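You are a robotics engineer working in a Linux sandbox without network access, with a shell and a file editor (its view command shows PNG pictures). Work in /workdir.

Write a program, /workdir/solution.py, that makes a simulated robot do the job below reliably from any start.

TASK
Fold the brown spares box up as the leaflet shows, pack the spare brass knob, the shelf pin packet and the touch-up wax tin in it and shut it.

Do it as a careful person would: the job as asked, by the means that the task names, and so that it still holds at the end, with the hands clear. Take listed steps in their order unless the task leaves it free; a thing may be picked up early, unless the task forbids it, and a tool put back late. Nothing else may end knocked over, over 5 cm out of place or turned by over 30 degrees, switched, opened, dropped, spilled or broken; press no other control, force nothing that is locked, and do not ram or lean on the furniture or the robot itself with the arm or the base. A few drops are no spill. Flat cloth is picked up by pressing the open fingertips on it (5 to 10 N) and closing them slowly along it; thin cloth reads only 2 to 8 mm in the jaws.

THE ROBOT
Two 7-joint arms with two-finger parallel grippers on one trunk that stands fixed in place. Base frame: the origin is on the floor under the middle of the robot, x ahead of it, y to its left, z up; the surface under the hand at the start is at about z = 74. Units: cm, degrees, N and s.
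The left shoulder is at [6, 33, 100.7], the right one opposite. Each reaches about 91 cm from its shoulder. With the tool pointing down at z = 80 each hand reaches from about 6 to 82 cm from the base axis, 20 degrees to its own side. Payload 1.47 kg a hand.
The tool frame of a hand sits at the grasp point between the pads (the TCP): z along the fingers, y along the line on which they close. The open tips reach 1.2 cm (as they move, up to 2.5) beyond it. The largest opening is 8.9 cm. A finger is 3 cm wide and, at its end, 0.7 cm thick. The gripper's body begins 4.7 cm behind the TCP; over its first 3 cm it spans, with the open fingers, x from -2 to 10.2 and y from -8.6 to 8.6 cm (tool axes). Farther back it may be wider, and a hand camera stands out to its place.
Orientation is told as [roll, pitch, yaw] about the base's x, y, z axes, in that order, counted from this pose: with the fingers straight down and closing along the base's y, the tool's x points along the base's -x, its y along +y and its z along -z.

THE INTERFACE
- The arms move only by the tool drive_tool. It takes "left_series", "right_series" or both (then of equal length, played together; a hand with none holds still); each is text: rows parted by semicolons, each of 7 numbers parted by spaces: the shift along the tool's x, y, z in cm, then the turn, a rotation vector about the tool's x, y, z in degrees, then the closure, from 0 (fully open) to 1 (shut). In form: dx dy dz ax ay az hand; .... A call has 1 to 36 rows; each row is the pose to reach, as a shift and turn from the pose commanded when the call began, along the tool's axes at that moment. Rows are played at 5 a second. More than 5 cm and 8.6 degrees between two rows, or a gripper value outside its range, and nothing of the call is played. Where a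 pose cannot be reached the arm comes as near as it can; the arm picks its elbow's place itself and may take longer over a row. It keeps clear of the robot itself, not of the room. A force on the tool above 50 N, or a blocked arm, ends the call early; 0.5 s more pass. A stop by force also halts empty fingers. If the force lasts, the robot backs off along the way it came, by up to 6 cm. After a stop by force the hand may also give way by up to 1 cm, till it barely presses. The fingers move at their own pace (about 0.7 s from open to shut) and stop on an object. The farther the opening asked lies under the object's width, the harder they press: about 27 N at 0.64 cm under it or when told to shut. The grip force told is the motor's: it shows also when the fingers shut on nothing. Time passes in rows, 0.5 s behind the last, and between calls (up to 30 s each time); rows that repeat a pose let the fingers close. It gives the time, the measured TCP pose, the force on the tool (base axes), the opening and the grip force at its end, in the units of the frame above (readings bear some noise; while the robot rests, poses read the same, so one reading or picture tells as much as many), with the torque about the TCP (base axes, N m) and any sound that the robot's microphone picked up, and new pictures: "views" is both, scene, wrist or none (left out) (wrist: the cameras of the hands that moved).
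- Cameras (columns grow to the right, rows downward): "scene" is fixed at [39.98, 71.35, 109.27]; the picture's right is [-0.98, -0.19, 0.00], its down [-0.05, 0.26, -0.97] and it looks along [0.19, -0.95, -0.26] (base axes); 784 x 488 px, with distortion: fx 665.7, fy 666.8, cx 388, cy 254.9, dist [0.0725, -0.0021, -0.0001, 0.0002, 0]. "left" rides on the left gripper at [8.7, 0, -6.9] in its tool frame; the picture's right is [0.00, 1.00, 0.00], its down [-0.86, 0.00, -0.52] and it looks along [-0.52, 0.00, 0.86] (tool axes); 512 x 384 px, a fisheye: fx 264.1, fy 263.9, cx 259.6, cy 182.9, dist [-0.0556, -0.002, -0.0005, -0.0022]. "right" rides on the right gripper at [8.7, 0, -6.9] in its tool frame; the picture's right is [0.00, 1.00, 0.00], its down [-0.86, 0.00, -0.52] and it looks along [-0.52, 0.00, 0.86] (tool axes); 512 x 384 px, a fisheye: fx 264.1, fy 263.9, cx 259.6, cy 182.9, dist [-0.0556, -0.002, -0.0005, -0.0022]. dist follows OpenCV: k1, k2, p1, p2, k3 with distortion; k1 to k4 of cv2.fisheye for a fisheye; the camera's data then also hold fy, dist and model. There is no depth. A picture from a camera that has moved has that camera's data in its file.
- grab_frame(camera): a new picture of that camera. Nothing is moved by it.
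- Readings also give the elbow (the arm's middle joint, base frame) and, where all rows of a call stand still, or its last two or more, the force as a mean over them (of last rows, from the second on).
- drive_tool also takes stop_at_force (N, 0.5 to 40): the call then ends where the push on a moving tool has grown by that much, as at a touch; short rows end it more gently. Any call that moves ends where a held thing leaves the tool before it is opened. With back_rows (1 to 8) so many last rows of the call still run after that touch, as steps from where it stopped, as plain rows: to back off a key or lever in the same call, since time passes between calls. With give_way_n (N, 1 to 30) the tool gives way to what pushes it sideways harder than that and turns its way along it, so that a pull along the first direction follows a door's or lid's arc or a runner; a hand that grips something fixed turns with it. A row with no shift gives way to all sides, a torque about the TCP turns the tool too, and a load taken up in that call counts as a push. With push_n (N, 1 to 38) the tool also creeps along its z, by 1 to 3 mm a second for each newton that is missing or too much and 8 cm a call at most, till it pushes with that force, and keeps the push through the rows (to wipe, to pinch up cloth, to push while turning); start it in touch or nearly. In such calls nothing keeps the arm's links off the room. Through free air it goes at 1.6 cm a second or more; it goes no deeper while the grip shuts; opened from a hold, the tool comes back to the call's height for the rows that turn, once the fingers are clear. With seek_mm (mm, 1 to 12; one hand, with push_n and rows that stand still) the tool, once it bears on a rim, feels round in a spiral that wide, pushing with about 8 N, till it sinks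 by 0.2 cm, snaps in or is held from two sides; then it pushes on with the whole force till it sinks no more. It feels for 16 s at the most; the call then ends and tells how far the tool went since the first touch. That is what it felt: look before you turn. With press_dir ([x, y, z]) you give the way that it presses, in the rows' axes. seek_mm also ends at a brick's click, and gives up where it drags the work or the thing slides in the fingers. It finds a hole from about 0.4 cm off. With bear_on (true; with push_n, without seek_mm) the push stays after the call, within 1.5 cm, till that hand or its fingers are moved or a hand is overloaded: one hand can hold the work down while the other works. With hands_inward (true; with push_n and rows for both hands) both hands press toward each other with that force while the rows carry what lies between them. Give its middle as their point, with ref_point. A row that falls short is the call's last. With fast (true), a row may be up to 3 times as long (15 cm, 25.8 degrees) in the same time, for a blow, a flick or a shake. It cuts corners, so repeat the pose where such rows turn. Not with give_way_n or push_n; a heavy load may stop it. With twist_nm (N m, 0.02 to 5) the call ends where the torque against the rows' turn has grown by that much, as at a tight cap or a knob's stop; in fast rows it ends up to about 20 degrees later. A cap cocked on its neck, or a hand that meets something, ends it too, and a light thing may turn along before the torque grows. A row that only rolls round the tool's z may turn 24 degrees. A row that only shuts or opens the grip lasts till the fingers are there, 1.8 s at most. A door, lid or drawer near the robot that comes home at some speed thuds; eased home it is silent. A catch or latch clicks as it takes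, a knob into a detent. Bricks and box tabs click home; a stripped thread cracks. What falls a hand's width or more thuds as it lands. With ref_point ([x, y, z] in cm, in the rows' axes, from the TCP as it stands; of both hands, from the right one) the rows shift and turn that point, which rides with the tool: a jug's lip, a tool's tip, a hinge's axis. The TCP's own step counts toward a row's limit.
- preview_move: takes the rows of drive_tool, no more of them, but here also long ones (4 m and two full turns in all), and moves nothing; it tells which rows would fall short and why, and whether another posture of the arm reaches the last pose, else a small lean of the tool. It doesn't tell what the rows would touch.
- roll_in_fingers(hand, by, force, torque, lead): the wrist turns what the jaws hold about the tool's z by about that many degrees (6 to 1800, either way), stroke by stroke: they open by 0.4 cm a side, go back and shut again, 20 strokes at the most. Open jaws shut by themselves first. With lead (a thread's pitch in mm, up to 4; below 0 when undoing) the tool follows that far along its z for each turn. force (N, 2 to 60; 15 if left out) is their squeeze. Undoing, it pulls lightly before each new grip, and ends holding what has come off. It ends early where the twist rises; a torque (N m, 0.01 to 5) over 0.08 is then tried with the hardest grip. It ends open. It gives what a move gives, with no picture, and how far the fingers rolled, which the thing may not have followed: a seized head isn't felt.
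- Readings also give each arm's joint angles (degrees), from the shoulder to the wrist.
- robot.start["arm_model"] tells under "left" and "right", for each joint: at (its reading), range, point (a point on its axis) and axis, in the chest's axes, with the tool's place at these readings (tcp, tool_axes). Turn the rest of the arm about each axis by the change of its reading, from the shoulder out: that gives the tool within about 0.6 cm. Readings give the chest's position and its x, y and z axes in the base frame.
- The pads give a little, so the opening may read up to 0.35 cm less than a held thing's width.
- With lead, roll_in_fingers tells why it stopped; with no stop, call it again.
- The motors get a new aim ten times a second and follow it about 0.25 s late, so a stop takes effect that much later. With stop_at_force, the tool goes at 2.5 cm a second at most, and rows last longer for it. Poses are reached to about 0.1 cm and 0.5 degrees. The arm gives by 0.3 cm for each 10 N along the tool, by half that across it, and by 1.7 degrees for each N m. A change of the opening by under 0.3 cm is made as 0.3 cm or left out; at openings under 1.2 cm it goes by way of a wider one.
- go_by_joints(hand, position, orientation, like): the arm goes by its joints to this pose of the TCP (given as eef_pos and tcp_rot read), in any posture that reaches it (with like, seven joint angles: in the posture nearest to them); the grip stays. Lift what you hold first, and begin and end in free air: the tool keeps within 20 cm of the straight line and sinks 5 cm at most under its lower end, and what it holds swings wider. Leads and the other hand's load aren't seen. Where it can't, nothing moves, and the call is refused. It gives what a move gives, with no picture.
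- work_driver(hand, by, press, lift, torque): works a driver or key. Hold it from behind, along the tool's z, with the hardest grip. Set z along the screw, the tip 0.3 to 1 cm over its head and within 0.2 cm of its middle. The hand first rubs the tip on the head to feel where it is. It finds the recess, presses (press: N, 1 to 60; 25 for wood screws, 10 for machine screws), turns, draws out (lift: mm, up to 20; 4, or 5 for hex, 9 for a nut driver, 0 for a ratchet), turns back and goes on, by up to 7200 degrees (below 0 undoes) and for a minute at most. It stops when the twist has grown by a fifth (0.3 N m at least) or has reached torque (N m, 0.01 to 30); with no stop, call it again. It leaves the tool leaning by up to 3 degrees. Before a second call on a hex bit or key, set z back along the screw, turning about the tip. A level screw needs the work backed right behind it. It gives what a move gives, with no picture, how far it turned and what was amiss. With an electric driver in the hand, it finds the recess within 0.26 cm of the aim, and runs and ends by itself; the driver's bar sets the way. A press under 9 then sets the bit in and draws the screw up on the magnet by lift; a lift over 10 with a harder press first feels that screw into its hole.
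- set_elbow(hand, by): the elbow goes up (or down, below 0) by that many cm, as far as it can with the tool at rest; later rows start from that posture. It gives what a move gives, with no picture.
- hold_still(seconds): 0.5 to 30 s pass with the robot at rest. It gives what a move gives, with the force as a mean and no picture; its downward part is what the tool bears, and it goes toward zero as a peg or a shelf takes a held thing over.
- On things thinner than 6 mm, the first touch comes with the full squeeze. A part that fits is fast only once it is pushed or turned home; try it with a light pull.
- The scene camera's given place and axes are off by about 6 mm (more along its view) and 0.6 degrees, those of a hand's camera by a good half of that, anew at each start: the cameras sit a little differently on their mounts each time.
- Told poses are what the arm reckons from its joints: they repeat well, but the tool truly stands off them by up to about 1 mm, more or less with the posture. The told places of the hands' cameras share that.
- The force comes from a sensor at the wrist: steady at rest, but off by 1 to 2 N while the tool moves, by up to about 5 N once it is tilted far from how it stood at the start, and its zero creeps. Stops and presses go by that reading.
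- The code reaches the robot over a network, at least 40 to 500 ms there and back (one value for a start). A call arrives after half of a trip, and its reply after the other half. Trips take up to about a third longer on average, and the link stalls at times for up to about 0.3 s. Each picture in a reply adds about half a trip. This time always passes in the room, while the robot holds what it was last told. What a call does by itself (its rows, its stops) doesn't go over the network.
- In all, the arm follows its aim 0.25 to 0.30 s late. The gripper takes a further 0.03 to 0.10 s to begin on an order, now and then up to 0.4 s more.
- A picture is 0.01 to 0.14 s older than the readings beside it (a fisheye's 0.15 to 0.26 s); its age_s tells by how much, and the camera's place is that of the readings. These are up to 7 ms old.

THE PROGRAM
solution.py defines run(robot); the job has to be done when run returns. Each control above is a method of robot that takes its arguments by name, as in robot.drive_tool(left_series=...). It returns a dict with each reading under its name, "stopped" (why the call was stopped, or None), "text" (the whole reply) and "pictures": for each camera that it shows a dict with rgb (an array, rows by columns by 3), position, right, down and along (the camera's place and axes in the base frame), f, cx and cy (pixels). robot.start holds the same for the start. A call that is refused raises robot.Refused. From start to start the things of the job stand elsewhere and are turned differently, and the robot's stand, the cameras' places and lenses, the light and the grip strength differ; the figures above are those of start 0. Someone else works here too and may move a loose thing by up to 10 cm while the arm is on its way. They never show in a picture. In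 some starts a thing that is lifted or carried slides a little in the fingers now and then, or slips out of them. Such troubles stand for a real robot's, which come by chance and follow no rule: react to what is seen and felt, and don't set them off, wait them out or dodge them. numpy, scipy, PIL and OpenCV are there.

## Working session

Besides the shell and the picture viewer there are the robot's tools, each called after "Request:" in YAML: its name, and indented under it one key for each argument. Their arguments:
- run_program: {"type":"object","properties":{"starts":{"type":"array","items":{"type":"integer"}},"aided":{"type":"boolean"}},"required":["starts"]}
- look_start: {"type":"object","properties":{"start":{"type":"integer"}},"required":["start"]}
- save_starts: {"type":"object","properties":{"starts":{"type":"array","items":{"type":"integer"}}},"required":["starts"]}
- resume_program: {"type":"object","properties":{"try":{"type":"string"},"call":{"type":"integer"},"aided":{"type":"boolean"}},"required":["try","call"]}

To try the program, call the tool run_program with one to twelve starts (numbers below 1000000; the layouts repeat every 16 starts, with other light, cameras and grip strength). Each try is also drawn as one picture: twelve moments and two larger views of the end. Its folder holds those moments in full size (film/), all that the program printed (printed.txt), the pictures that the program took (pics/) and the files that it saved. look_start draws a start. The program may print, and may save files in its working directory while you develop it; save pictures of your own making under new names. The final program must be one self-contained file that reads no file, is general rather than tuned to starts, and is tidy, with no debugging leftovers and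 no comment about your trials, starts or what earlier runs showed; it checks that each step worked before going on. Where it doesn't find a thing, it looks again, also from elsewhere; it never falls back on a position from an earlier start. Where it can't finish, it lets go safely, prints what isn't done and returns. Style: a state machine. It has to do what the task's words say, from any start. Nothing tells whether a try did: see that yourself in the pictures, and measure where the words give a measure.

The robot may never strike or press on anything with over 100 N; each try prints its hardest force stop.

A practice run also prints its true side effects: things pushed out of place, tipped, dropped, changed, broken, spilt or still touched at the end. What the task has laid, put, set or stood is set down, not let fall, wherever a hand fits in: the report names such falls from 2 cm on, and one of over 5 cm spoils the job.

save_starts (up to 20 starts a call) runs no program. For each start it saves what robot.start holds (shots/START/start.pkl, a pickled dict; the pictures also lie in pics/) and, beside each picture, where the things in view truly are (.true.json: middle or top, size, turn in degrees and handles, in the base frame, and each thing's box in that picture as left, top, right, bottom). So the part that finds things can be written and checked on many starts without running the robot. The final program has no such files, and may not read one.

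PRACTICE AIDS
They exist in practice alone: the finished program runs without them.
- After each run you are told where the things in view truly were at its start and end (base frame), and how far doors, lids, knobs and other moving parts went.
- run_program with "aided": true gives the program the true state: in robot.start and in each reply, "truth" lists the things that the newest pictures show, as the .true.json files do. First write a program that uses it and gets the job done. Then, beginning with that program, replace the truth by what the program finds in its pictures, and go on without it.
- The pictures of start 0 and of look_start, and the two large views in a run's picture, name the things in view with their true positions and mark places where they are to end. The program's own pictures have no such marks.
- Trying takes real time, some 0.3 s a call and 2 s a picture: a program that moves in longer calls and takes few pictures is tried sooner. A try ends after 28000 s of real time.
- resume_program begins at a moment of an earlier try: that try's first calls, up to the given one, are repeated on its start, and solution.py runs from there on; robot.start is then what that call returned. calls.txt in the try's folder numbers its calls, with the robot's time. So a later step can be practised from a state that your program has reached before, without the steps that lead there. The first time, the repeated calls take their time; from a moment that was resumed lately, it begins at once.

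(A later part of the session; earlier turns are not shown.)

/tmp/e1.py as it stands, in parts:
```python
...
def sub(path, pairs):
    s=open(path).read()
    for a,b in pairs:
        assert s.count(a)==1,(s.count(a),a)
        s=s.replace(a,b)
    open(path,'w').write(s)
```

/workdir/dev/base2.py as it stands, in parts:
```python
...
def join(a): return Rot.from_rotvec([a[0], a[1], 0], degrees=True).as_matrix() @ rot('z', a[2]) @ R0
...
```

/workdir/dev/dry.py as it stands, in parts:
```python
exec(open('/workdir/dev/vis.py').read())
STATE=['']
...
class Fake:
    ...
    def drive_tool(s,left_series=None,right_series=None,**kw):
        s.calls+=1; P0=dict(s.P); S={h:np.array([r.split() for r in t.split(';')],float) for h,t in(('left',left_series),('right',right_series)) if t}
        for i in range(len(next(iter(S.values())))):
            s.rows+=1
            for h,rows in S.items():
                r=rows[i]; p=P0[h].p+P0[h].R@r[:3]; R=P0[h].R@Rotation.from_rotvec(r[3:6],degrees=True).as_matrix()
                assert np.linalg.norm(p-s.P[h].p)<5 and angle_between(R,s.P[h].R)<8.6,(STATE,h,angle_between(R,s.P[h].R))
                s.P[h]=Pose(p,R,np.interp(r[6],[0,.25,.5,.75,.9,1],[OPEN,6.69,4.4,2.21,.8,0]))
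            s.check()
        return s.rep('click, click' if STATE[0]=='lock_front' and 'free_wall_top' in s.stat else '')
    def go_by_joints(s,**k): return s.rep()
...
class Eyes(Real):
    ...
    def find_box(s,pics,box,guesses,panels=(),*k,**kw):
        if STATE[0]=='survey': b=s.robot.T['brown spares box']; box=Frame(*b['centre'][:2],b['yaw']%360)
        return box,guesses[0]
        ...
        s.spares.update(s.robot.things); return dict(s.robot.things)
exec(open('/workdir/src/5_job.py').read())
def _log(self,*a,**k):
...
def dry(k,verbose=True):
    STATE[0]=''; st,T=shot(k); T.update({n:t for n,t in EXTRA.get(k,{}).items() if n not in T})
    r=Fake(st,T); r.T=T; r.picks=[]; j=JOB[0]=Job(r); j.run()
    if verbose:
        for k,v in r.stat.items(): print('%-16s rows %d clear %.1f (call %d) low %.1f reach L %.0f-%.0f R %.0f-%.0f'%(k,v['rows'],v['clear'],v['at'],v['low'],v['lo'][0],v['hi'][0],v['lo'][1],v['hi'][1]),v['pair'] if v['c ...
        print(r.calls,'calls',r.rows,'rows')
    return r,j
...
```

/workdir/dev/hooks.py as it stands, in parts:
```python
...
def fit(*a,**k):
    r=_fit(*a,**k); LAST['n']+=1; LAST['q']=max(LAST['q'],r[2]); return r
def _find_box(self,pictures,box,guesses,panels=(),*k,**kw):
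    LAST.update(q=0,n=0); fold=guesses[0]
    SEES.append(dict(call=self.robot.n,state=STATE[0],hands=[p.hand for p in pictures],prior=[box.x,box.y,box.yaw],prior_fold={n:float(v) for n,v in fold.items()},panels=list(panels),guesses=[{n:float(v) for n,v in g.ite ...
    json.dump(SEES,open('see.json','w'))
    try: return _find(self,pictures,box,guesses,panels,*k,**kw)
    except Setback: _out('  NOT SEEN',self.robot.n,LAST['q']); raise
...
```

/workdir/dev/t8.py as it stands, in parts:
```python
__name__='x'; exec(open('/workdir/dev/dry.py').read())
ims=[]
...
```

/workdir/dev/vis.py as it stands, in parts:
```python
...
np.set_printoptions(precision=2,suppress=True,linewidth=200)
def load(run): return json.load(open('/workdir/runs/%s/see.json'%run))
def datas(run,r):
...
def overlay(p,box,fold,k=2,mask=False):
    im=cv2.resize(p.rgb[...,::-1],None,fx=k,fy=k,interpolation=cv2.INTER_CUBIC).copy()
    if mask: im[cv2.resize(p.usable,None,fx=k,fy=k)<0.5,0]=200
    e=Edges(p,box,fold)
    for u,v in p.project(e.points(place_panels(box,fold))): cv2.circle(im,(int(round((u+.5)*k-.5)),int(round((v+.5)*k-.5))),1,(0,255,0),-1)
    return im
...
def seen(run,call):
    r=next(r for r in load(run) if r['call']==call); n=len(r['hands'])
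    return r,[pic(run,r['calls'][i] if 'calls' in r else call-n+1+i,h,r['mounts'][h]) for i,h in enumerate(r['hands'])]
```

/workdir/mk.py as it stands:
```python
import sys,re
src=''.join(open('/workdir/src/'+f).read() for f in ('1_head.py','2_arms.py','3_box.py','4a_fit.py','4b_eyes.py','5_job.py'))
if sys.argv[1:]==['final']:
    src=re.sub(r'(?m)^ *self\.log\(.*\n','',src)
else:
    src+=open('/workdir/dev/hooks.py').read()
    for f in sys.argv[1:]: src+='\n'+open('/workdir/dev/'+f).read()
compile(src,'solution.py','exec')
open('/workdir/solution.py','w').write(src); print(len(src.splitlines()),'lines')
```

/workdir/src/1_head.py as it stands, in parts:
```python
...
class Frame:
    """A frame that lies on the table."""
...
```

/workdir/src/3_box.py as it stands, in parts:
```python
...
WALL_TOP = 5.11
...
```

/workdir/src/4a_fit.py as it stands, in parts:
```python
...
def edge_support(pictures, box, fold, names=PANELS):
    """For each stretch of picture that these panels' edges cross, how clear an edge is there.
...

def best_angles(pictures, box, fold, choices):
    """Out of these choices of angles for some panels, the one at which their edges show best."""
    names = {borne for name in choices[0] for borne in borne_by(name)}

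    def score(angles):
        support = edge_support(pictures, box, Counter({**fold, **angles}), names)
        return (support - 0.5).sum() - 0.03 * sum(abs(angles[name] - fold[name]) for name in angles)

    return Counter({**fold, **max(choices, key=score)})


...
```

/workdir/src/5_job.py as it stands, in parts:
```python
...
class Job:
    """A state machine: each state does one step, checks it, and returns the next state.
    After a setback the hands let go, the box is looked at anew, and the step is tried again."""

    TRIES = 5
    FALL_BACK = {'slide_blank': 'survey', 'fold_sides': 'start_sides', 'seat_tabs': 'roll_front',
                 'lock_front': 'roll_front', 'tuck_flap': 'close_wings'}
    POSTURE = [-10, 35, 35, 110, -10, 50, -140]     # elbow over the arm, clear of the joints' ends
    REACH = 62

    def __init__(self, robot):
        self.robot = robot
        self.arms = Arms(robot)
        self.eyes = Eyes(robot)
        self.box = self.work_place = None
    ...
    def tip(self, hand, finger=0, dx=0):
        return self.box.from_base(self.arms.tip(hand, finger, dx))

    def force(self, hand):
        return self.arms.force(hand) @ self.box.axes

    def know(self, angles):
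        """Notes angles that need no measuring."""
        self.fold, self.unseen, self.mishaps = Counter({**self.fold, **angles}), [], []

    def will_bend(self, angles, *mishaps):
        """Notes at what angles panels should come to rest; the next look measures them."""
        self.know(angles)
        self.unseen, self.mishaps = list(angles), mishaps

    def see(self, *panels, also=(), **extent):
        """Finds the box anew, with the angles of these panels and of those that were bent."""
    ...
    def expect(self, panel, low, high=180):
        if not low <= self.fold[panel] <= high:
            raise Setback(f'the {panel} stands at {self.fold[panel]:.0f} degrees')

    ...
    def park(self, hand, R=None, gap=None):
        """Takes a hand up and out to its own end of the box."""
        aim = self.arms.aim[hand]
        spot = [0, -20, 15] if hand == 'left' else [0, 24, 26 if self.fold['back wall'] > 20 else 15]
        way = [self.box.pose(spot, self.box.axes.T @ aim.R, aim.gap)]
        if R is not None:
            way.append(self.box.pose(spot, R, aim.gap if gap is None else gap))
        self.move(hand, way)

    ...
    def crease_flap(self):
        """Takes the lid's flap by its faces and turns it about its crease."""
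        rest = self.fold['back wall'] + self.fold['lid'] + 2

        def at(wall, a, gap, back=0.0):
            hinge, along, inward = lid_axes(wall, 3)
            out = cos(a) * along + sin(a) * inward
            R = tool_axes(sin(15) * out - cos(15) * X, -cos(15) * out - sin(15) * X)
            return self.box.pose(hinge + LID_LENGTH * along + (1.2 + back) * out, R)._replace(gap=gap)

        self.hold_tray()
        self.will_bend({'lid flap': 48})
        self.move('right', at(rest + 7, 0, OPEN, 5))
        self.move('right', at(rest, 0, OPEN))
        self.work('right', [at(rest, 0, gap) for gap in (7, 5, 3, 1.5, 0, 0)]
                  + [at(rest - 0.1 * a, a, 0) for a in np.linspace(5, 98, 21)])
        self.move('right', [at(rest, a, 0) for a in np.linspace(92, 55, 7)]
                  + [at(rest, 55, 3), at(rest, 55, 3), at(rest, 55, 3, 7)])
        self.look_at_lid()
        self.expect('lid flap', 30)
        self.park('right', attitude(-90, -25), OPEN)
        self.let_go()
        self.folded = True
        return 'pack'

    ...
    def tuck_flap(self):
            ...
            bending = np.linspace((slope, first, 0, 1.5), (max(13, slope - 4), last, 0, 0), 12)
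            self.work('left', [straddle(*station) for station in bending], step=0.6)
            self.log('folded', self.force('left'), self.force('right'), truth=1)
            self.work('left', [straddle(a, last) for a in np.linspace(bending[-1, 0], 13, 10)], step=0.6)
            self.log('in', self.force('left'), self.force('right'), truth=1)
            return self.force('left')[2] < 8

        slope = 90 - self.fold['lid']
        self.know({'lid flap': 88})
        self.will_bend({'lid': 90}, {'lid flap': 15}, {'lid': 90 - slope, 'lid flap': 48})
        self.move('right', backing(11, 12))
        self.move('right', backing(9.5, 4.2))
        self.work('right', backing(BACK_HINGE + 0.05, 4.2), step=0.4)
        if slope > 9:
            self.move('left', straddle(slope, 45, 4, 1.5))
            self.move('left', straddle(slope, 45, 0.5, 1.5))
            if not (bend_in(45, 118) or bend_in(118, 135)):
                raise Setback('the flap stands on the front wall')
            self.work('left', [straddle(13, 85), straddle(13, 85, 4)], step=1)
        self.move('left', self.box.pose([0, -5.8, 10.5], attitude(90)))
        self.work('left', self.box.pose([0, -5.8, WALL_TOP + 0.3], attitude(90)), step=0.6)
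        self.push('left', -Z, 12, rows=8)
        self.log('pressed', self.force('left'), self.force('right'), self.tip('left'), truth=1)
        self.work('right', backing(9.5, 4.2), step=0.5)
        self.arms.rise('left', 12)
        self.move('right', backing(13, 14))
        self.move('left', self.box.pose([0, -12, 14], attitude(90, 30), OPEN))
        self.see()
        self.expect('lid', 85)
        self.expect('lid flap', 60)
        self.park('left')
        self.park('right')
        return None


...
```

```bash
cd /workdir && cat > dev/t20.py <<'EOF'
exec(open('/workdir/dev/vis.py').read())
import os
rows=[]
for run in sorted(os.listdir('/workdir/runs')):
    if not os.path.exists(f'/workdir/runs/{run}/see.json') or run[:3]<'040': continue
    try: S=load(run)
    except Exception: continue
    for r in S:
        if r['state']=='tuck_flap' and 'lid' in r['panels']:
            rows.append((run,r))
print(len(rows))
for run,r in rows:
    try: r,P=seen(run,r['call'])
    except Exception as e: print(run,r['call'],'ERR',repr(e)[:60]); continue
    box=Frame(*r['prior']); out=[]
    for g in r['guesses']:
        f=fit(P,box,Counter(g),r['panels']); out.append('L%d F%d a%.2f s%.0f'%(f.fold['lid'],f.fold['lid flap'],f.agreement,f.score))
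    print(run,r['call'],'true L%d F%d BW%d'%(r['fold'].get('lid',-1),r['fold'].get('lid flap',-1),r['fold'].get('back wall',-1)),r['panels'],' | '.join(out),flush=True)
EOF
timeout 550 python dev/t20.py
```

```text
58Traceback (most recent call last):
  File "/workdir/dev/t20.py", line 13, in <module>
    try: r,P=seen(run,r['call'])
                      ~^^^^^^^^
KeyError: 'call'

During handling of the above exception, another exception occurred:

Traceback (most recent call last):
  File "/workdir/dev/t20.py", line 14, in <module>
    except Exception as e: print(run,r['call'],'ERR',repr(e)[:60]); continue
                                     ~^^^^^^^^
KeyError: 'call'
```

```bash
cd /workdir && sed -i "s/if r\['state'\]=='tuck_flap' and 'lid' in r\['panels'\]:/if r.get('state')=='tuck_flap' and 'lid' in r['panels'] and 'guesses' in r and 'call' in r:/" dev/t20.py && timeout 550 python dev/t20.py
```

```text
48
045_start18 351 true L91 F87 BW88 ['lid'] L90 F88 a0.97 s178 | L89 F15 a0.89 s147 | L61 F48 a0.68 s43
045_start29 348 true L90 F88 BW89 ['lid'] L89 F88 a0.87 s125 | L91 F15 a0.81 s119 | L67 F48 a0.61 s22
045_start33 363 true L90 F87 BW89 ['lid'] L89 F88 a0.96 s176 | L90 F15 a0.88 s140 | L66 F48 a0.59 s15
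045_start35 352 true L92 F86 BW87 ['lid'] L91 F88 a0.96 s146 | L91 F15 a0.89 s137 | L61 F48 a0.64 s32
045_start36 348 true L91 F87 BW88 ['lid'] L91 F88 a0.95 s172 | L91 F15 a0.89 s157 | L69 F48 a0.69 s50
045_start37 348 true L91 F87 BW88 ['lid'] L90 F88 a0.95 s163 | L91 F15 a0.89 s156 | L69 F48 a0.66 s41
045_start40 347 true L90 F87 BW89 ['lid'] L88 F88 a0.96 s184 | L90 F15 a0.90 s161 | L63 F48 a0.57 s6
045_start45 350 true L91 F88 BW88 ['lid'] L90 F88 a0.96 s179 | L90 F15 a0.89 s166 | L67 F48 a0.69 s49
045_start47 348 true L90 F87 BW89 ['lid'] L90 F88 a0.95 s160 | L90 F15 a0.88 s146 | L63 F48 a0.64 s29
049_start19 351 true L91 F87 BW88 ['lid'] L90 F88 a0.95 s164 | L90 F15 a0.91 s162 | L63 F48 a0.73 s62
049_start34 386 true L91 F87 BW88 ['lid'] L90 F88 a0.96 s178 | L92 F15 a0.90 s166 | L65 F48 a0.72 s57
049_start38 355 true L91 F87 BW88 ['lid'] L89 F88 a0.95 s157 | L90 F15 a0.89 s148 | L67 F48 a0.61 s20
049_start39 424 true L91 F88 BW89 ['lid'] L87 F88 a0.95 s155 | L91 F15 a0.89 s149 | L50 F48 a0.73 s83
049_start41 370 true L90 F87 BW89 ['lid'] L89 F88 a0.96 s156 | L90 F15 a0.87 s131 | L70 F48 a0.73 s59
049_start42 354 true L90 F89 BW89 ['lid'] L89 F88 a0.97 s174 | L88 F15 a0.89 s154 | L73 F48 a0.63 s30
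049_start43 376 true L91 F87 BW88 ['lid'] L90 F88 a0.96 s173 | L91 F15 a0.89 s155 | L70 F48 a0.69 s50
049_start44 379 true L91 F88 BW88 ['lid'] L89 F88 a0.90 s141 | L90 F15 a0.83 s125 | L66 F48 a0.70 s57
049_start46 359 true L91 F87 BW88 ['lid'] L89 F88 a0.95 s160 | L92 F15 a0.91 s159 | L51 F48 a0.72 s74
049_start48 355 true L90 F90 BW89 ['lid'] L89 F88 a0.96 s158 | L87 F15 a0.89 s142 | L65 F48 a0.60 s20
049_start50 357 true L90 F89 BW89 ['lid'] L86 F88 a0.95 s163 | L87 F15 a0.85 s129 | L67 F48 a0.62 s23
050_start16 617 true L91 F87 BW88 ['lid'] L89 F88 a0.96 s176 | L91 F15 a0.90 s160 | L50 F48 a0.80 s112
050_start20 411 true L90 F88 BW89 ['lid'] L88 F88 a0.92 s153 | L89 F15 a0.85 s129 | L66 F48 a0.60 s17
050_start21 409 true L91 F88 BW89 ['lid'] L87 F88 a0.90 s147 | L91 F15 a0.83 s117 | L63 F48 a0.55 s2
050_start22 381 true L91 F86 BW88 ['lid'] L92 F88 a0.97 s173 | L92 F15 a0.91 s161 | L65 F48 a0.68 s46
050_start23 388 true L90 F88 BW89 ['lid'] L89 F88 a0.95 s156 | L87 F15 a0.90 s146 | L64 F48 a0.71 s56
050_start24 352 true L62 F48 BW90 ['lid'] L89 F88 a0.46 s-45 | L98 F15 a0.46 s-48 | L63 F48 a0.79 s88
050_start24 383 true L92 F86 BW87 ['lid'] L91 F88 a0.96 s173 | L91 F15 a0.86 s139 | L69 F48 a0.69 s51
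050_start26 380 true L90 F87 BW89 ['lid'] L86 F88 a0.90 s134 | L88 F15 a0.85 s140 | L65 F48 a0.64 s32
050_start26 404 true L91 F87 BW89 ['lid'] L89 F88 a0.89 s125 | L90 F15 a0.84 s127 | L89 F48 a0.86 s130
050_start26 428 true L91 F87 BW89 ['lid'] L87 F88 a0.87 s118 | L89 F15 a0.81 s109 | L87 F48 a0.82 s111
052_start81 358 true L91 F88 BW88 ['lid'] L91 F88 a0.97 s161 | L91 F15 a0.89 s150 | L70 F48 a0.71 s59
052_start82 644 true L91 F87 BW88 ['lid'] L90 F88 a0.96 s138 | L91 F15 a0.88 s135 | L65 F48 a0.68 s46
052_start85 391 true L91 F88 BW88 ['lid'] L87 F88 a0.85 s137 | L86 F15 a0.87 s147 | L64 F48 a0.70 s53
052_start85 415 true L91 F87 BW88 ['lid'] L86 F88 a0.65 s41 | L86 F15 a0.87 s145 | L85 F48 a0.85 s127
052_start85 439 true L91 F87 BW88 ['lid'] L84 F88 a0.92 s143 | L87 F15 a0.86 s143 | L86 F48 a0.86 s122
052_start85 463 true L91 F86 BW88 ['lid'] L88 F88 a0.85 s134 | L89 F15 a0.88 s154 | L87 F48 a0.86 s134
052_start85 487 true L91 F86 BW88 ['lid'] L88 F88 a0.86 s145 | L86 F15 a0.85 s128 | L86 F48 a0.86 s123
052_start86 352 true L91 F87 BW88 ['lid'] L89 F88 a0.96 s159 | L91 F15 a0.90 s146 | L71 F48 a0.63 s28
052_start87 373 true L91 F87 BW88 ['lid'] L88 F88 a0.95 s143 | L88 F15 a0.89 s144 | L63 F48 a0.71 s52
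052_start88 349 true L91 F88 BW88 ['lid'] L89 F88 a0.96 s152 | L89 F15 a0.86 s129 | L67 F48 a0.65 s35
052_start90 351 true L91 F87 BW88 ['lid'] L89 F88 a0.95 s148 | L91 F15 a0.90 s159 | L64 F48 a0.67 s43
052_start91 350 true L90 F88 BW89 ['lid'] L89 F88 a0.97 s169 | L90 F15 a0.90 s156 | L66 F48 a0.65 s34
052_start92 351 true L90 F87 BW89 ['lid'] L88 F88 a0.97 s162 | L89 F15 a0.87 s140 | L65 F48 a0.70 s54
052_start93 352 true L90 F88 BW89 ['lid'] L90 F88 a0.96 s169 | L90 F15 a0.91 s169 | L68 F48 a0.67 s43
052_start95 348 true L90 F88 BW89 ['lid'] L91 F88 a0.97 s153 | L91 F15 a0.90 s151 | L67 F48 a0.57 s6
052_start96 348 true L91 F88 BW88 ['lid'] L89 F88 a0.93 s141 | L93 F15 a0.89 s150 | L61 F48 a0.65 s33
052_start96 372 true L91 F87 BW88 ['lid'] L89 F88 a0.89 s116 | L91 F15 a0.83 s114 | L91 F48 a0.85 s121
052_start96 396 true L91 F86 BW88 ['lid'] L90 F88 a0.89 s122 | L90 F15 a0.85 s124 | L89 F48 a0.86 s118
```

```bash
cd /workdir && cat > dev/t21.py <<'EOF'
exec(open('/workdir/dev/vis.py').read())
ims=[]
for run,call in (('052_start85',391),('052_start96',348)):
    r,P=seen(run,call); box=Frame(*r['prior']); row=[]
    for g in r['guesses'][:2]:
        f=fit(P,box,Counter(g),r['panels'])
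        row.append(overlay(P[0],f.box,f.fold,k=1.5))
    ims.append(np.hstack(row))
cv2.imwrite('/workdir/v/t21.png',np.vstack(ims))
EOF
python dev/t21.py; ls runs/044_start20 runs/044_start20/film; grep -n "tuck_flap" -A14 runs/044_start20/log.txt | head -60
```

```text
runs/044_start20:
calls.txt
film
film.png
log.txt
pics
printed.txt
see.json
solution.py

runs/044_start20/film:
00_0s.png
01_40s.png
02_90s.png
03_134s.png
04_199s.png
05_307s.png
06_379s.png
07_543s.png
08_644s.png
09_679s.png
10_714s.png
11_744s.png
133:== tuck_flap call 326 t 690.40 19:40:48
134-folded (1.46 -4.94 2.90) (0.54 4.89 -0.40) | FW=89 WT=85 IW=94 BW=88 L=68 LF=89 NS=89 NFE=90 NBE=90 NW=87 FS=91 FFE=90 FBE=90 FWg=88 off=(-0.1 0.1 -0.2)
135-in (3.96 -8.52 16.10) (-0.00 6.80 -1.30) | FW=90 WT=85 IW=94 BW=86 L=77 LF=90 NS=89 NFE=90 NBE=90 NW=87 FS=90 FFE=90 FBE=90 FWg=88 off=(-0.1 0.1 -0.3)
136-pressed (3.65 -5.21 12.60) (-0.47 1.11 -0.50) (0.01 -5.72 5.45) | FW=89 WT=85 IW=94 BW=87 L=91 LF=2 NS=89 NFE=90 NBE=90 NW=88 FS=90 FFE=90 FBE=90 FWg=88 off=(0.0 -0.2 0.0)
137-  see 346 [51.1 -13.7 181] q0.79 n5 IW=88 L*=86 LF=88 | FW=89 WT=86 IW=94 BW=87 L=90 LF=17 NS=89 NFE=90 NBE=90 NW=88 FS=90 FFE=90 FBE=90 FWg=88 off=(-0.0 -0.3 0.4)
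138-end 348 742.90 | FW=89 WT=86 IW=94 BW=87 L=90 LF=17 NS=89 NFE=90 NBE=90 NW=88 FS=90 FFE=90 FBE=90 FWg=88 off=(-0.0 -0.3 0.4)
```

View /workdir/v/t21.png

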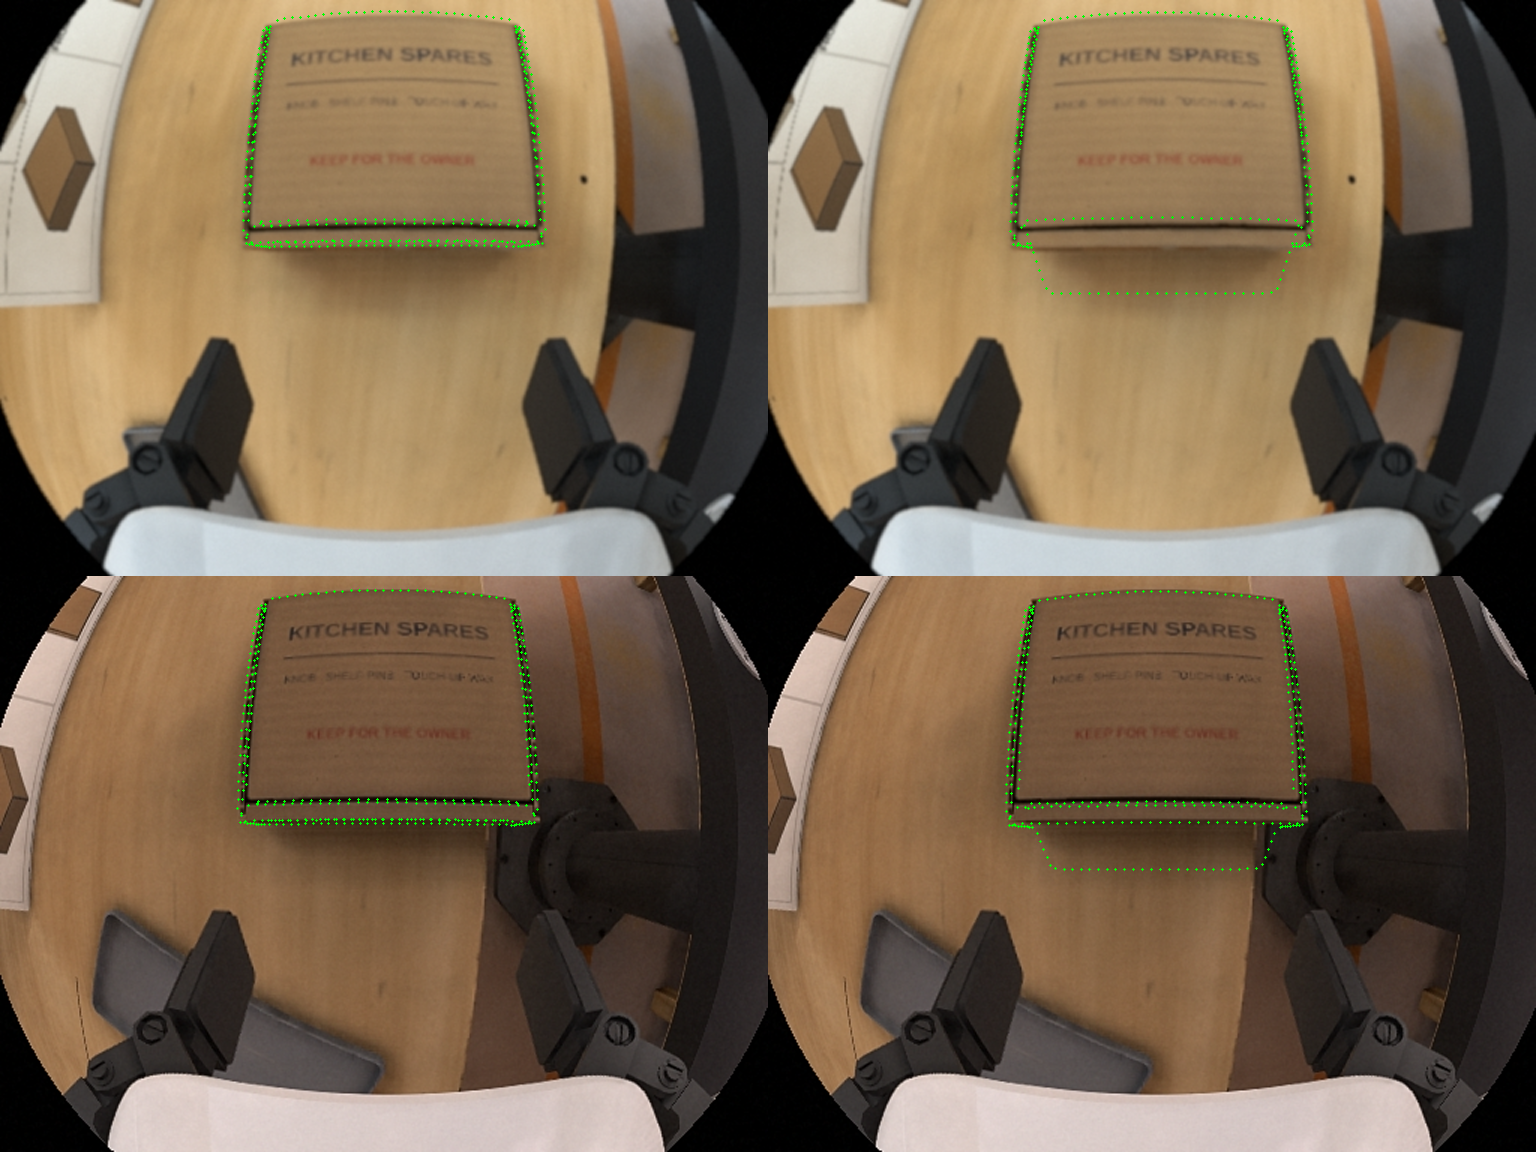

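```bash
cd /workdir && cat > dev/t20.py <<'EOF'
exec(open('/workdir/dev/vis.py').read())
import os
rows=[]
for run in sorted(os.listdir('/workdir/runs')):
    if not os.path.exists(f'/workdir/runs/{run}/see.json') or run[:3]<'040': continue
    try: S=load(run)
    except Exception: continue
    for r in S:
        if r.get('state')=='tuck_flap' and 'lid' in r['panels'] and 'call' in r and (run[:3]>='049' or run=='044_start20'):
            rows.append((run,r))
print(len(rows))
for run,r in rows:
    try: r,P=seen(run,r['call'])
    except Exception as e: print(run,r['call'],'ERR',repr(e)[:60]); continue
    box=Frame(*r['prior']); g=Counter({**r['prior_fold'],'lid':90,'lid flap':88})
    t=time.time()
    box,fold=Eyes(None).find_box(P,box,[g,Counter({**g,'lid':62,'lid flap':48})],['lid'])
    s=[edge_support(P,box,Counter({**fold,'lid flap':a}),['lid flap']) for a in range(0,60,3)]
    m=[x.mean() if len(x) else 0 for x in s]; k=int(np.argmax(m))
    b=best_angles(P,box,fold,[{'lid flap':a} for a in (88,*range(0,60,3))])
    print(run,r['call'],'true L%d F%d'%(r['fold'].get('lid',-1),r['fold'].get('lid flap',-1)),'| L%d F%d'%(fold['lid'],fold['lid flap']),'best mean %.2f at %d n%d'%(m[k],3*k,len(s[k])),'best_angles',b['lid flap'],flush=True)
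EOF
timeout 570 python dev/t20.py
```

```text
40
044_start20 346 true L90 F17 | L79 F88 best mean 0.65 at 6 n64 best_angles 6
049_start19 351 true L91 F87 | L90 F88 best mean 0.88 at 54 n91 best_angles 54
049_start34 386 true L91 F87 | L90 F88 best mean 0.81 at 54 n93 best_angles 54
049_start38 355 true L91 F87 | L89 F88 best mean 0.77 at 45 n91 best_angles 88
049_start39 424 true L91 F88 | L87 F88 best mean 0.84 at 54 n95 best_angles 54
049_start41 370 true L90 F87 | L89 F88 best mean 0.82 at 57 n95 best_angles 57
049_start42 354 true L90 F89 | L89 F88 best mean 0.73 at 42 n93 best_angles 42
049_start43 376 true L91 F87 | L90 F88 best mean 0.71 at 51 n89 best_angles 45
049_start44 379 true L91 F88 | L89 F88 best mean 0.78 at 57 n92 best_angles 88
049_start46 359 true L91 F87 | L89 F88 best mean 0.77 at 51 n89 best_angles 88
049_start48 355 true L90 F90 | L90 F88 best mean 0.71 at 57 n84 best_angles 88
049_start50 357 true L90 F89 | L86 F88 best mean 0.70 at 51 n102 best_angles 88
050_start16 617 true L91 F87 | L89 F88 best mean 0.85 at 48 n96 best_angles 48
050_start20 411 true L90 F88 | L88 F88 best mean 0.72 at 30 n104 best_angles 88
050_start21 409 true L91 F88 | L87 F88 best mean 0.81 at 51 n99 best_angles 88
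050_start22 381 true L91 F86 | L92 F88 best mean 0.78 at 57 n94 best_angles 57
050_start23 388 true L90 F88 | L89 F88 best mean 0.85 at 48 n91 best_angles 48
050_start24 352 true L62 F48 | L63 F48 best mean 0.63 at 45 n125 best_angles 45
050_start24 383 true L92 F86 | L91 F88 best mean 0.72 at 57 n93 best_angles 57
050_start26 380 true L90 F87 | L86 F88 best mean 0.76 at 57 n90 best_angles 57
050_start26 404 true L91 F87 | L89 F88 best mean 0.82 at 51 n90 best_angles 48
050_start26 428 true L91 F87 | L87 F88 best mean 0.76 at 54 n93 best_angles 88
052_start81 358 true L91 F88 | L91 F88 best mean 0.70 at 36 n97 best_angles 42
052_start82 644 true L91 F87 | L90 F88 best mean 0.74 at 48 n95 best_angles 45
052_start85 391 true L91 F88 | L87 F88 best mean 0.73 at 57 n97 best_angles 88
052_start85 415 true L91 F87 | L85 F88 best mean 0.44 at 57 n105 best_angles 88
052_start85 439 true L91 F87 | L84 F88 best mean 0.38 at 57 n106 best_angles 88
052_start85 463 true L91 F86 | L88 F88 best mean 0.77 at 57 n97 best_angles 88
052_start85 487 true L91 F86 | L88 F88 best mean 0.77 at 54 n96 best_angles 88
052_start86 352 true L91 F87 | L89 F88 best mean 0.75 at 57 n88 best_angles 57
052_start87 373 true L91 F87 | L88 F88 best mean 0.76 at 45 n92 best_angles 88
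052_start88 349 true L91 F88 | L89 F88 best mean 0.74 at 57 n97 best_angles 88
052_start90 351 true L91 F87 | L86 F88 best mean 0.64 at 42 n95 best_angles 88
052_start91 350 true L90 F88 | L89 F88 best mean 0.78 at 57 n93 best_angles 57
052_start92 351 true L90 F87 | L88 F88 best mean 0.76 at 48 n97 best_angles 88
052_start93 352 true L90 F88 | L90 F88 best mean 0.81 at 57 n93 best_angles 57
052_start95 348 true L90 F88 | L91 F88 best mean 0.79 at 57 n95 best_angles 57
052_start96 348 true L91 F88 | L91 F88 best mean 0.86 at 45 n90 best_angles 45
052_start96 372 true L91 F87 | L89 F88 best mean 0.77 at 45 n84 best_angles 88
052_start96 396 true L91 F86 | L90 F88 best mean 0.78 at 48 n86 best_angles 48
```

```bash
cd /workdir && grep -H "^pressed" runs/04[3-9]_*/log.txt runs/05*/log.txt | sed -E 's/runs\/([^/]*)\/log.txt:pressed \(([^)]*)\) \(([^)]*)\) \(([^)]*)\).* (L=[0-9]+) (LF=[0-9]+).*/\1 F(\2) tip(\4) \5 \6/' | awk '{print $1,$4,$7,$8,$9}' | column -c 200; grep -H "^in " runs/04[5-9]_*/log.txt runs/05*/log.txt | sed -E 's/runs\/([^/]*)\/log.txt:in \(([^)]*)\).* (L=[0-9]+) (LF=[0-9]+).*/\1 \2 \3 \4/' | awk '{print $1,$4,$5,$6}' | column -c 200
```

```text
bash: column: command not found
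bash: column: command not found
```

```bash
cd /workdir && grep -H "^pressed" runs/04[3-9]_*/log.txt runs/05*/log.txt | sed -E 's/runs\/([^/]*)\/log.txt:pressed \(([^)]*)\) \(([^)]*)\) \(([^)]*)\).* (L=[0-9]+) (LF=[0-9]+).*/\1 \2 \4 \5 \6/' | awk '{printf "%s %s %s %s %s; ", $1,$4,$7,$8,$9}' | sed 's/_start/_/g'; echo; echo; grep -H "^in " runs/04[5-9]_*/log.txt runs/05*/log.txt | sed -E 's/runs\/([^/]*)\/log.txt:in \(([^)]*)\).* (L=[0-9]+) (LF=[0-9]+).*/\1 \2 \3 \4/' | awk '{printf "%s %s %s %s; ", $1,$4,$5,$6}' | sed 's/_start/_/g'
```

```text
043_1 15.00 5.06 L=90 LF=90; 043_5 15.40 5.06 L=91 LF=89; 044_20 12.60 5.45 L=91 LF=2; 044_22 12.00 5.12 L=91 LF=87; 044_23 11.90 5.11 L=91 LF=88; 044_25 10.50 5.12 L=91 LF=88; 044_26 12.50 5.09 L=91 LF=88; 044_27 11.10 5.10 L=90 LF=89; 044_28 11.50 5.21 L=91 LF=88; 044_30 11.80 5.12 L=91 LF=88; 045_18 12.20 5.11 L=92 LF=88; 045_29 10.70 5.14 L=91 LF=89; 045_33 12.70 5.15 L=91 LF=88; 045_35 13.50 5.13 L=93 LF=87; 045_36 11.00 5.13 L=92 LF=87; 045_37 12.50 5.16 L=91 LF=88; 045_40 12.70 5.09 L=91 LF=88; 045_45 11.40 5.14 L=91 LF=89; 045_47 12.40 5.10 L=91 LF=88; 049_19 10.90 5.14 L=92 LF=88; 049_34 12.00 5.10 L=92 LF=87; 049_38 11.20 5.10 L=91 LF=88; 049_39 11.70 5.12 L=91 LF=88; 049_41 13.40 5.15 L=91 LF=88; 049_42 11.70 5.06 L=91 LF=89; 049_43 11.90 5.14 L=91 LF=88; 049_44 11.80 5.12 L=91 LF=89; 049_46 11.90 5.12 L=91 LF=88; 049_48 12.20 5.07 L=90 LF=90; 049_50 13.60 5.12 L=90 LF=90; 050_16 12.00 5.06 L=91 LF=88; 050_20 13.10 5.12 L=91 LF=89; 050_21 12.50 5.13 L=91 LF=89; 050_22 12.30 5.16 L=92 LF=87; 050_23 11.50 5.15 L=90 LF=90; 050_24 0.00 15.12 L=63 LF=48; 050_24 12.10 5.19 L=93 LF=86; 050_26 12.60 5.12 L=91 LF=88; 050_26 13.20 5.11 L=91 LF=88; 050_26 13.30 5.11 L=91 LF=88; 052_81 10.80 5.12 L=91 LF=89; 052_82 10.80 5.21 L=92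 LF=88; 052_85 11.90 5.17 L=91 LF=89; 052_85 12.40 5.15 L=91 LF=87; 052_85 13.20 5.13 L=92 LF=87; 052_85 13.00 5.12 L=92 LF=87; 052_85 12.80 5.11 L=92 LF=87; 052_86 13.10 5.14 L=91 LF=88; 052_87 12.40 5.10 L=92 LF=87; 052_88 10.70 5.25 L=91 LF=89; 052_90 11.10 5.16 L=91 LF=88; 052_91 12.00 5.08 L=90 LF=89; 052_92 11.80 5.01 L=91 LF=88; 052_93 11.70 5.13 L=90 LF=89; 052_95 11.80 5.14 L=91 LF=88; 052_96 12.50 5.12 L=91 LF=88; 052_96 11.60 5.11 L=91 LF=88; 052_96 11.90 5.11 L=92 LF=87; 

045_18 1.70 L=77 LF=115; 045_29 2.30 L=76 LF=115; 045_33 2.40 L=76 LF=116; 045_35 1.90 L=79 LF=115; 045_36 3.10 L=77 LF=112; 045_37 2.90 L=77 LF=115; 045_40 2.50 L=77 LF=113; 045_45 2.40 L=77 LF=118; 045_47 3.60 L=76 LF=115; 049_19 2.00 L=77 LF=115; 049_34 1.60 L=77 LF=115; 049_38 2.00 L=77 LF=112; 049_39 3.10 L=76 LF=116; 049_41 2.00 L=76 LF=116; 049_42 2.80 L=76 LF=117; 049_43 2.60 L=77 LF=114; 049_44 1.90 L=76 LF=115; 049_46 3.00 L=77 LF=114; 049_48 1.10 L=76 LF=122; 049_50 1.70 L=76 LF=115; 050_16 2.30 L=77 LF=115; 050_20 2.60 L=77 LF=110; 050_21 0.80 L=77 LF=114; 050_22 2.20 L=77 LF=110; 050_23 3.20 L=78 LF=115; 050_24 0.00 L=63 LF=48; 050_24 2.30 L=76 LF=118; 050_26 2.80 L=77 LF=116; 052_81 2.30 L=77 LF=116; 052_82 3.00 L=77 LF=117; 052_85 2.90 L=76 LF=118; 052_86 1.80 L=76 LF=116; 052_87 2.00 L=77 LF=115; 052_88 1.50 L=77 LF=116; 052_90 1.90 L=77 LF=112; 052_91 1.30 L=76 LF=113; 052_92 2.70 L=76 LF=111; 052_93 1.80 L=77 LF=113; 052_95 1.80 L=76 LF=115; 052_96 2.10 L=78 LF=111; 
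```

```bash
cd /workdir && python - <<'EOF'
exec(open('/tmp/e1.py').read())
sub('src/5_job.py',[
("""        self.know({'lid flap': 88})
        self.will_bend({'lid': 90}, {'lid flap': 15}, {'lid': 90 - slope, 'lid flap': 48})
""","""        ajar = {'lid': min(62, 90 - slope), 'lid flap': 48}
        self.know({'lid flap': 88})
        self.will_bend({'lid': 90}, ajar)
"""),
("""        self.log('pressed', self.force('left'), self.force('right'), self.tip('left'), truth=1)
""","""        self.log('pressed', self.force('left'), self.force('right'), self.tip('left'), truth=1)
        if self.tip('left')[2] > WALL_TOP + 0.2:        # the flap may lie between the lid and the wall
            self.will_bend({'lid': 90}, ajar, {'lid flap': 15})
"""),
("self.expect('lid', 85)","self.expect('lid', 82)"),
])
sub('dev/dry.py',[("'click, click' if STATE[0]=='lock_front' and 'free_wall_top' in s.stat else ''","'click, click' if STATE[0]=='lock_front' else ''")])
EOF
python dev/dry.py 0; python dev/dry.py 1 2 3 4 5 6 7 8 9 10 11 12 13 14 15; python mk.py
```

```text
The box is folded, packed and shut.
survey           rows 4 clear 19.8 (call 1) low 29.4 reach L 39-40 R 39-41 
slide_blank      rows 69 clear 19.7 (call 3) low 5.9 reach L 40-52 R 33-41 
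calibrate        rows 87 clear 9.0 (call 19) low 15.2 reach L 37-62 R 39-51 
start_sides      rows 56 clear 12.4 (call 34) low 3.6 reach L 37-42 R 48-56 
fold_sides       rows 166 clear 3.3 (call 46) low 4.8 reach L 39-58 R 39-45 (12, 12, [8.0, 2.0, 12.0], [8.0, 10.0, 12.0])
fold_front_ears  rows 99 clear 5.9 (call 61) low 4.8 reach L 35-57 R 39-39 
fold_back_ears   rows 145 clear 7.3 (call 81) low 4.6 reach L 42-46 R 26-53 
raise_front      rows 156 clear 5.4 (call 108) low 4.7 reach L 40-47 R 39-44 
roll_front       rows 108 clear 4.3 (call 125) low 5.6 reach L 41-58 R 39-44 (9, 8, [-0.0, -2.0, 21.0], [-0.0, 11.0, 20.0])
seat_tabs        rows 80 clear 6.3 (call 130) low 7.1 reach L 54-56 R 39-40 
lock_front       rows 66 clear 7.0 (call 144) low 11.4 reach L 50-55 R 40-44 
raise_back       rows 125 clear 2.4 (call 164) low 4.8 reach L 51-51 R 34-51 (12, 2, [-0.0, 3.0, 14.0], [-2.0, 8.0, 17.0])
crease_wings     rows 164 clear 6.6 (call 170) low 6.0 reach L 51-51 R 24-60 
crease_flap      rows 87 clear 1.4 (call 181) low 6.0 reach L 42-51 R 34-48 (14, 6, [-0.0, 2.0, 17.0], [3.0, 8.0, 20.0])
pack             rows 247 clear 11.6 (call 208) low 6.0 reach L 42-63 R 48-48 
close_wings      rows 130 clear 7.2 (call 228) low 4.0 reach L 35-48 R 48-60 
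tuck_flap        rows 112 clear 4.5 (call 247) low 5.3 reach L 41-56 R 39-50 (12, 7, [0.0, 3.0, 15.0], [2.0, 14.0, 13.0])
254 calls 1901 rows
0 edge 43.0 work (52 -15 181) hiL:pack=63 ['knob h300 n0 r0.8', 'packet h-107 n0 r2.0', 'tin h340 n0 r0.6']
The box is folded, packed and shut.
1 edge 28.5 work (47 -17 182) loR:fold_back_ears=21 loR:crease_wings=21 ['knob h310 n0 r1.4', 'packet h-141 n0 r1.9', 'tin h300 n0 r0.9']
The box is folded, packed and shut.
2 edge 38.5 work (50 -6 185)  ['knob h290 n0 r0.9', 'packet h-67 n0 r1.9', 'tin h340 n0 r0.4']
The box is folded, packed and shut.
3 edge 43.0 work (52 -6 184)  ['knob h320 n0 r1.2', 'packet h39 n0 r2.0', 'tin h300 n0 r0.9']
The box is folded, packed and shut.
4 edge 38.5 work (50 -15 182) hiR:slide_blank=63 ['knob h310 n0 r1.3', 'packet h318 n0 r2.0', 'tin h220 n0 r0.5']
The box is folded, packed and shut.
5 edge 33.0 work (51 -6 184)  ['knob h290 n0 r0.7', 'packet h24 n0 r2.0', 'tin h20 n0 r0.5']
The box is folded, packed and shut.
6 edge 42.5 work (52 -8 183)  ['knob h310 n0 r0.8', 'packet h-1 n0 r2.0', 'tin h260 n0 r0.3']
The box is folded, packed and shut.
7 edge 43.5 work (52 -7 183) hiL:pack=63 ['knob h30 n0 r1.1', 'packet h312 n0 r2.0', 'tin h310 n0 r1.3']
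The box is folded, packed and shut.
8 edge 29.0 work (48 -17 182) loR:crease_wings=22 ['knob h350 n0 r0.8', 'packet h301 n0 r1.9', 'tin h340 n0 r0.4']
The box is folded, packed and shut.
9 edge 48.5 work (58 -6 180) hiR:crease_wings=63 hiR:close_wings=63 ['knob h320 n0 r1.1', 'packet h-18 n12 r0.4', 'packet h-108 n0 r2.8', 'tin h340 n36 r0.7', 'tin h300 n0 r2.0']
The box is folded, packed and shut.
10 edge 33.5 work (51 -8 184) loR:slide_blank=19 ['knob h310 n0 r0.9', 'packet h3 n0 r2.0', 'tin h270 n0 r0.5']
The box is folded, packed and shut.
11 edge 39.0 work (51 -16 181) hiL:pack=63 ['knob h290 n0 r0.8', 'packet h7 n0 r2.0', 'tin h310 n0 r0.3']
The box is folded, packed and shut.
12 edge 33.5 work (51 -17 181) hiL:calibrate=63 hiL:pack=64 ['knob h290 n0 r0.9', 'packet h-52 n0 r2.0', 'tin h30 n0 r0.7']
The box is folded, packed and shut.
13 edge 28.5 work (47 -6 188) loR:crease_wings=21 ['knob h310 n0 r1.8', 'packet h-89 n0 r2.0', 'tin h310 n0 r12.3']
The box is folded, packed and shut.
14 edge 43.5 work (52 -6 183)  ['knob h330 n0 r0.8', 'packet h21 n0 r2.0', 'tin h320 n0 r0.3']
The box is folded, packed and shut.
15 edge 43.0 work (52 -9 183)  ['knob h300 n0 r1.8', 'packet h-43 n0 r2.0', 'tin h40 n0 r0.9']
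1744 lines
```

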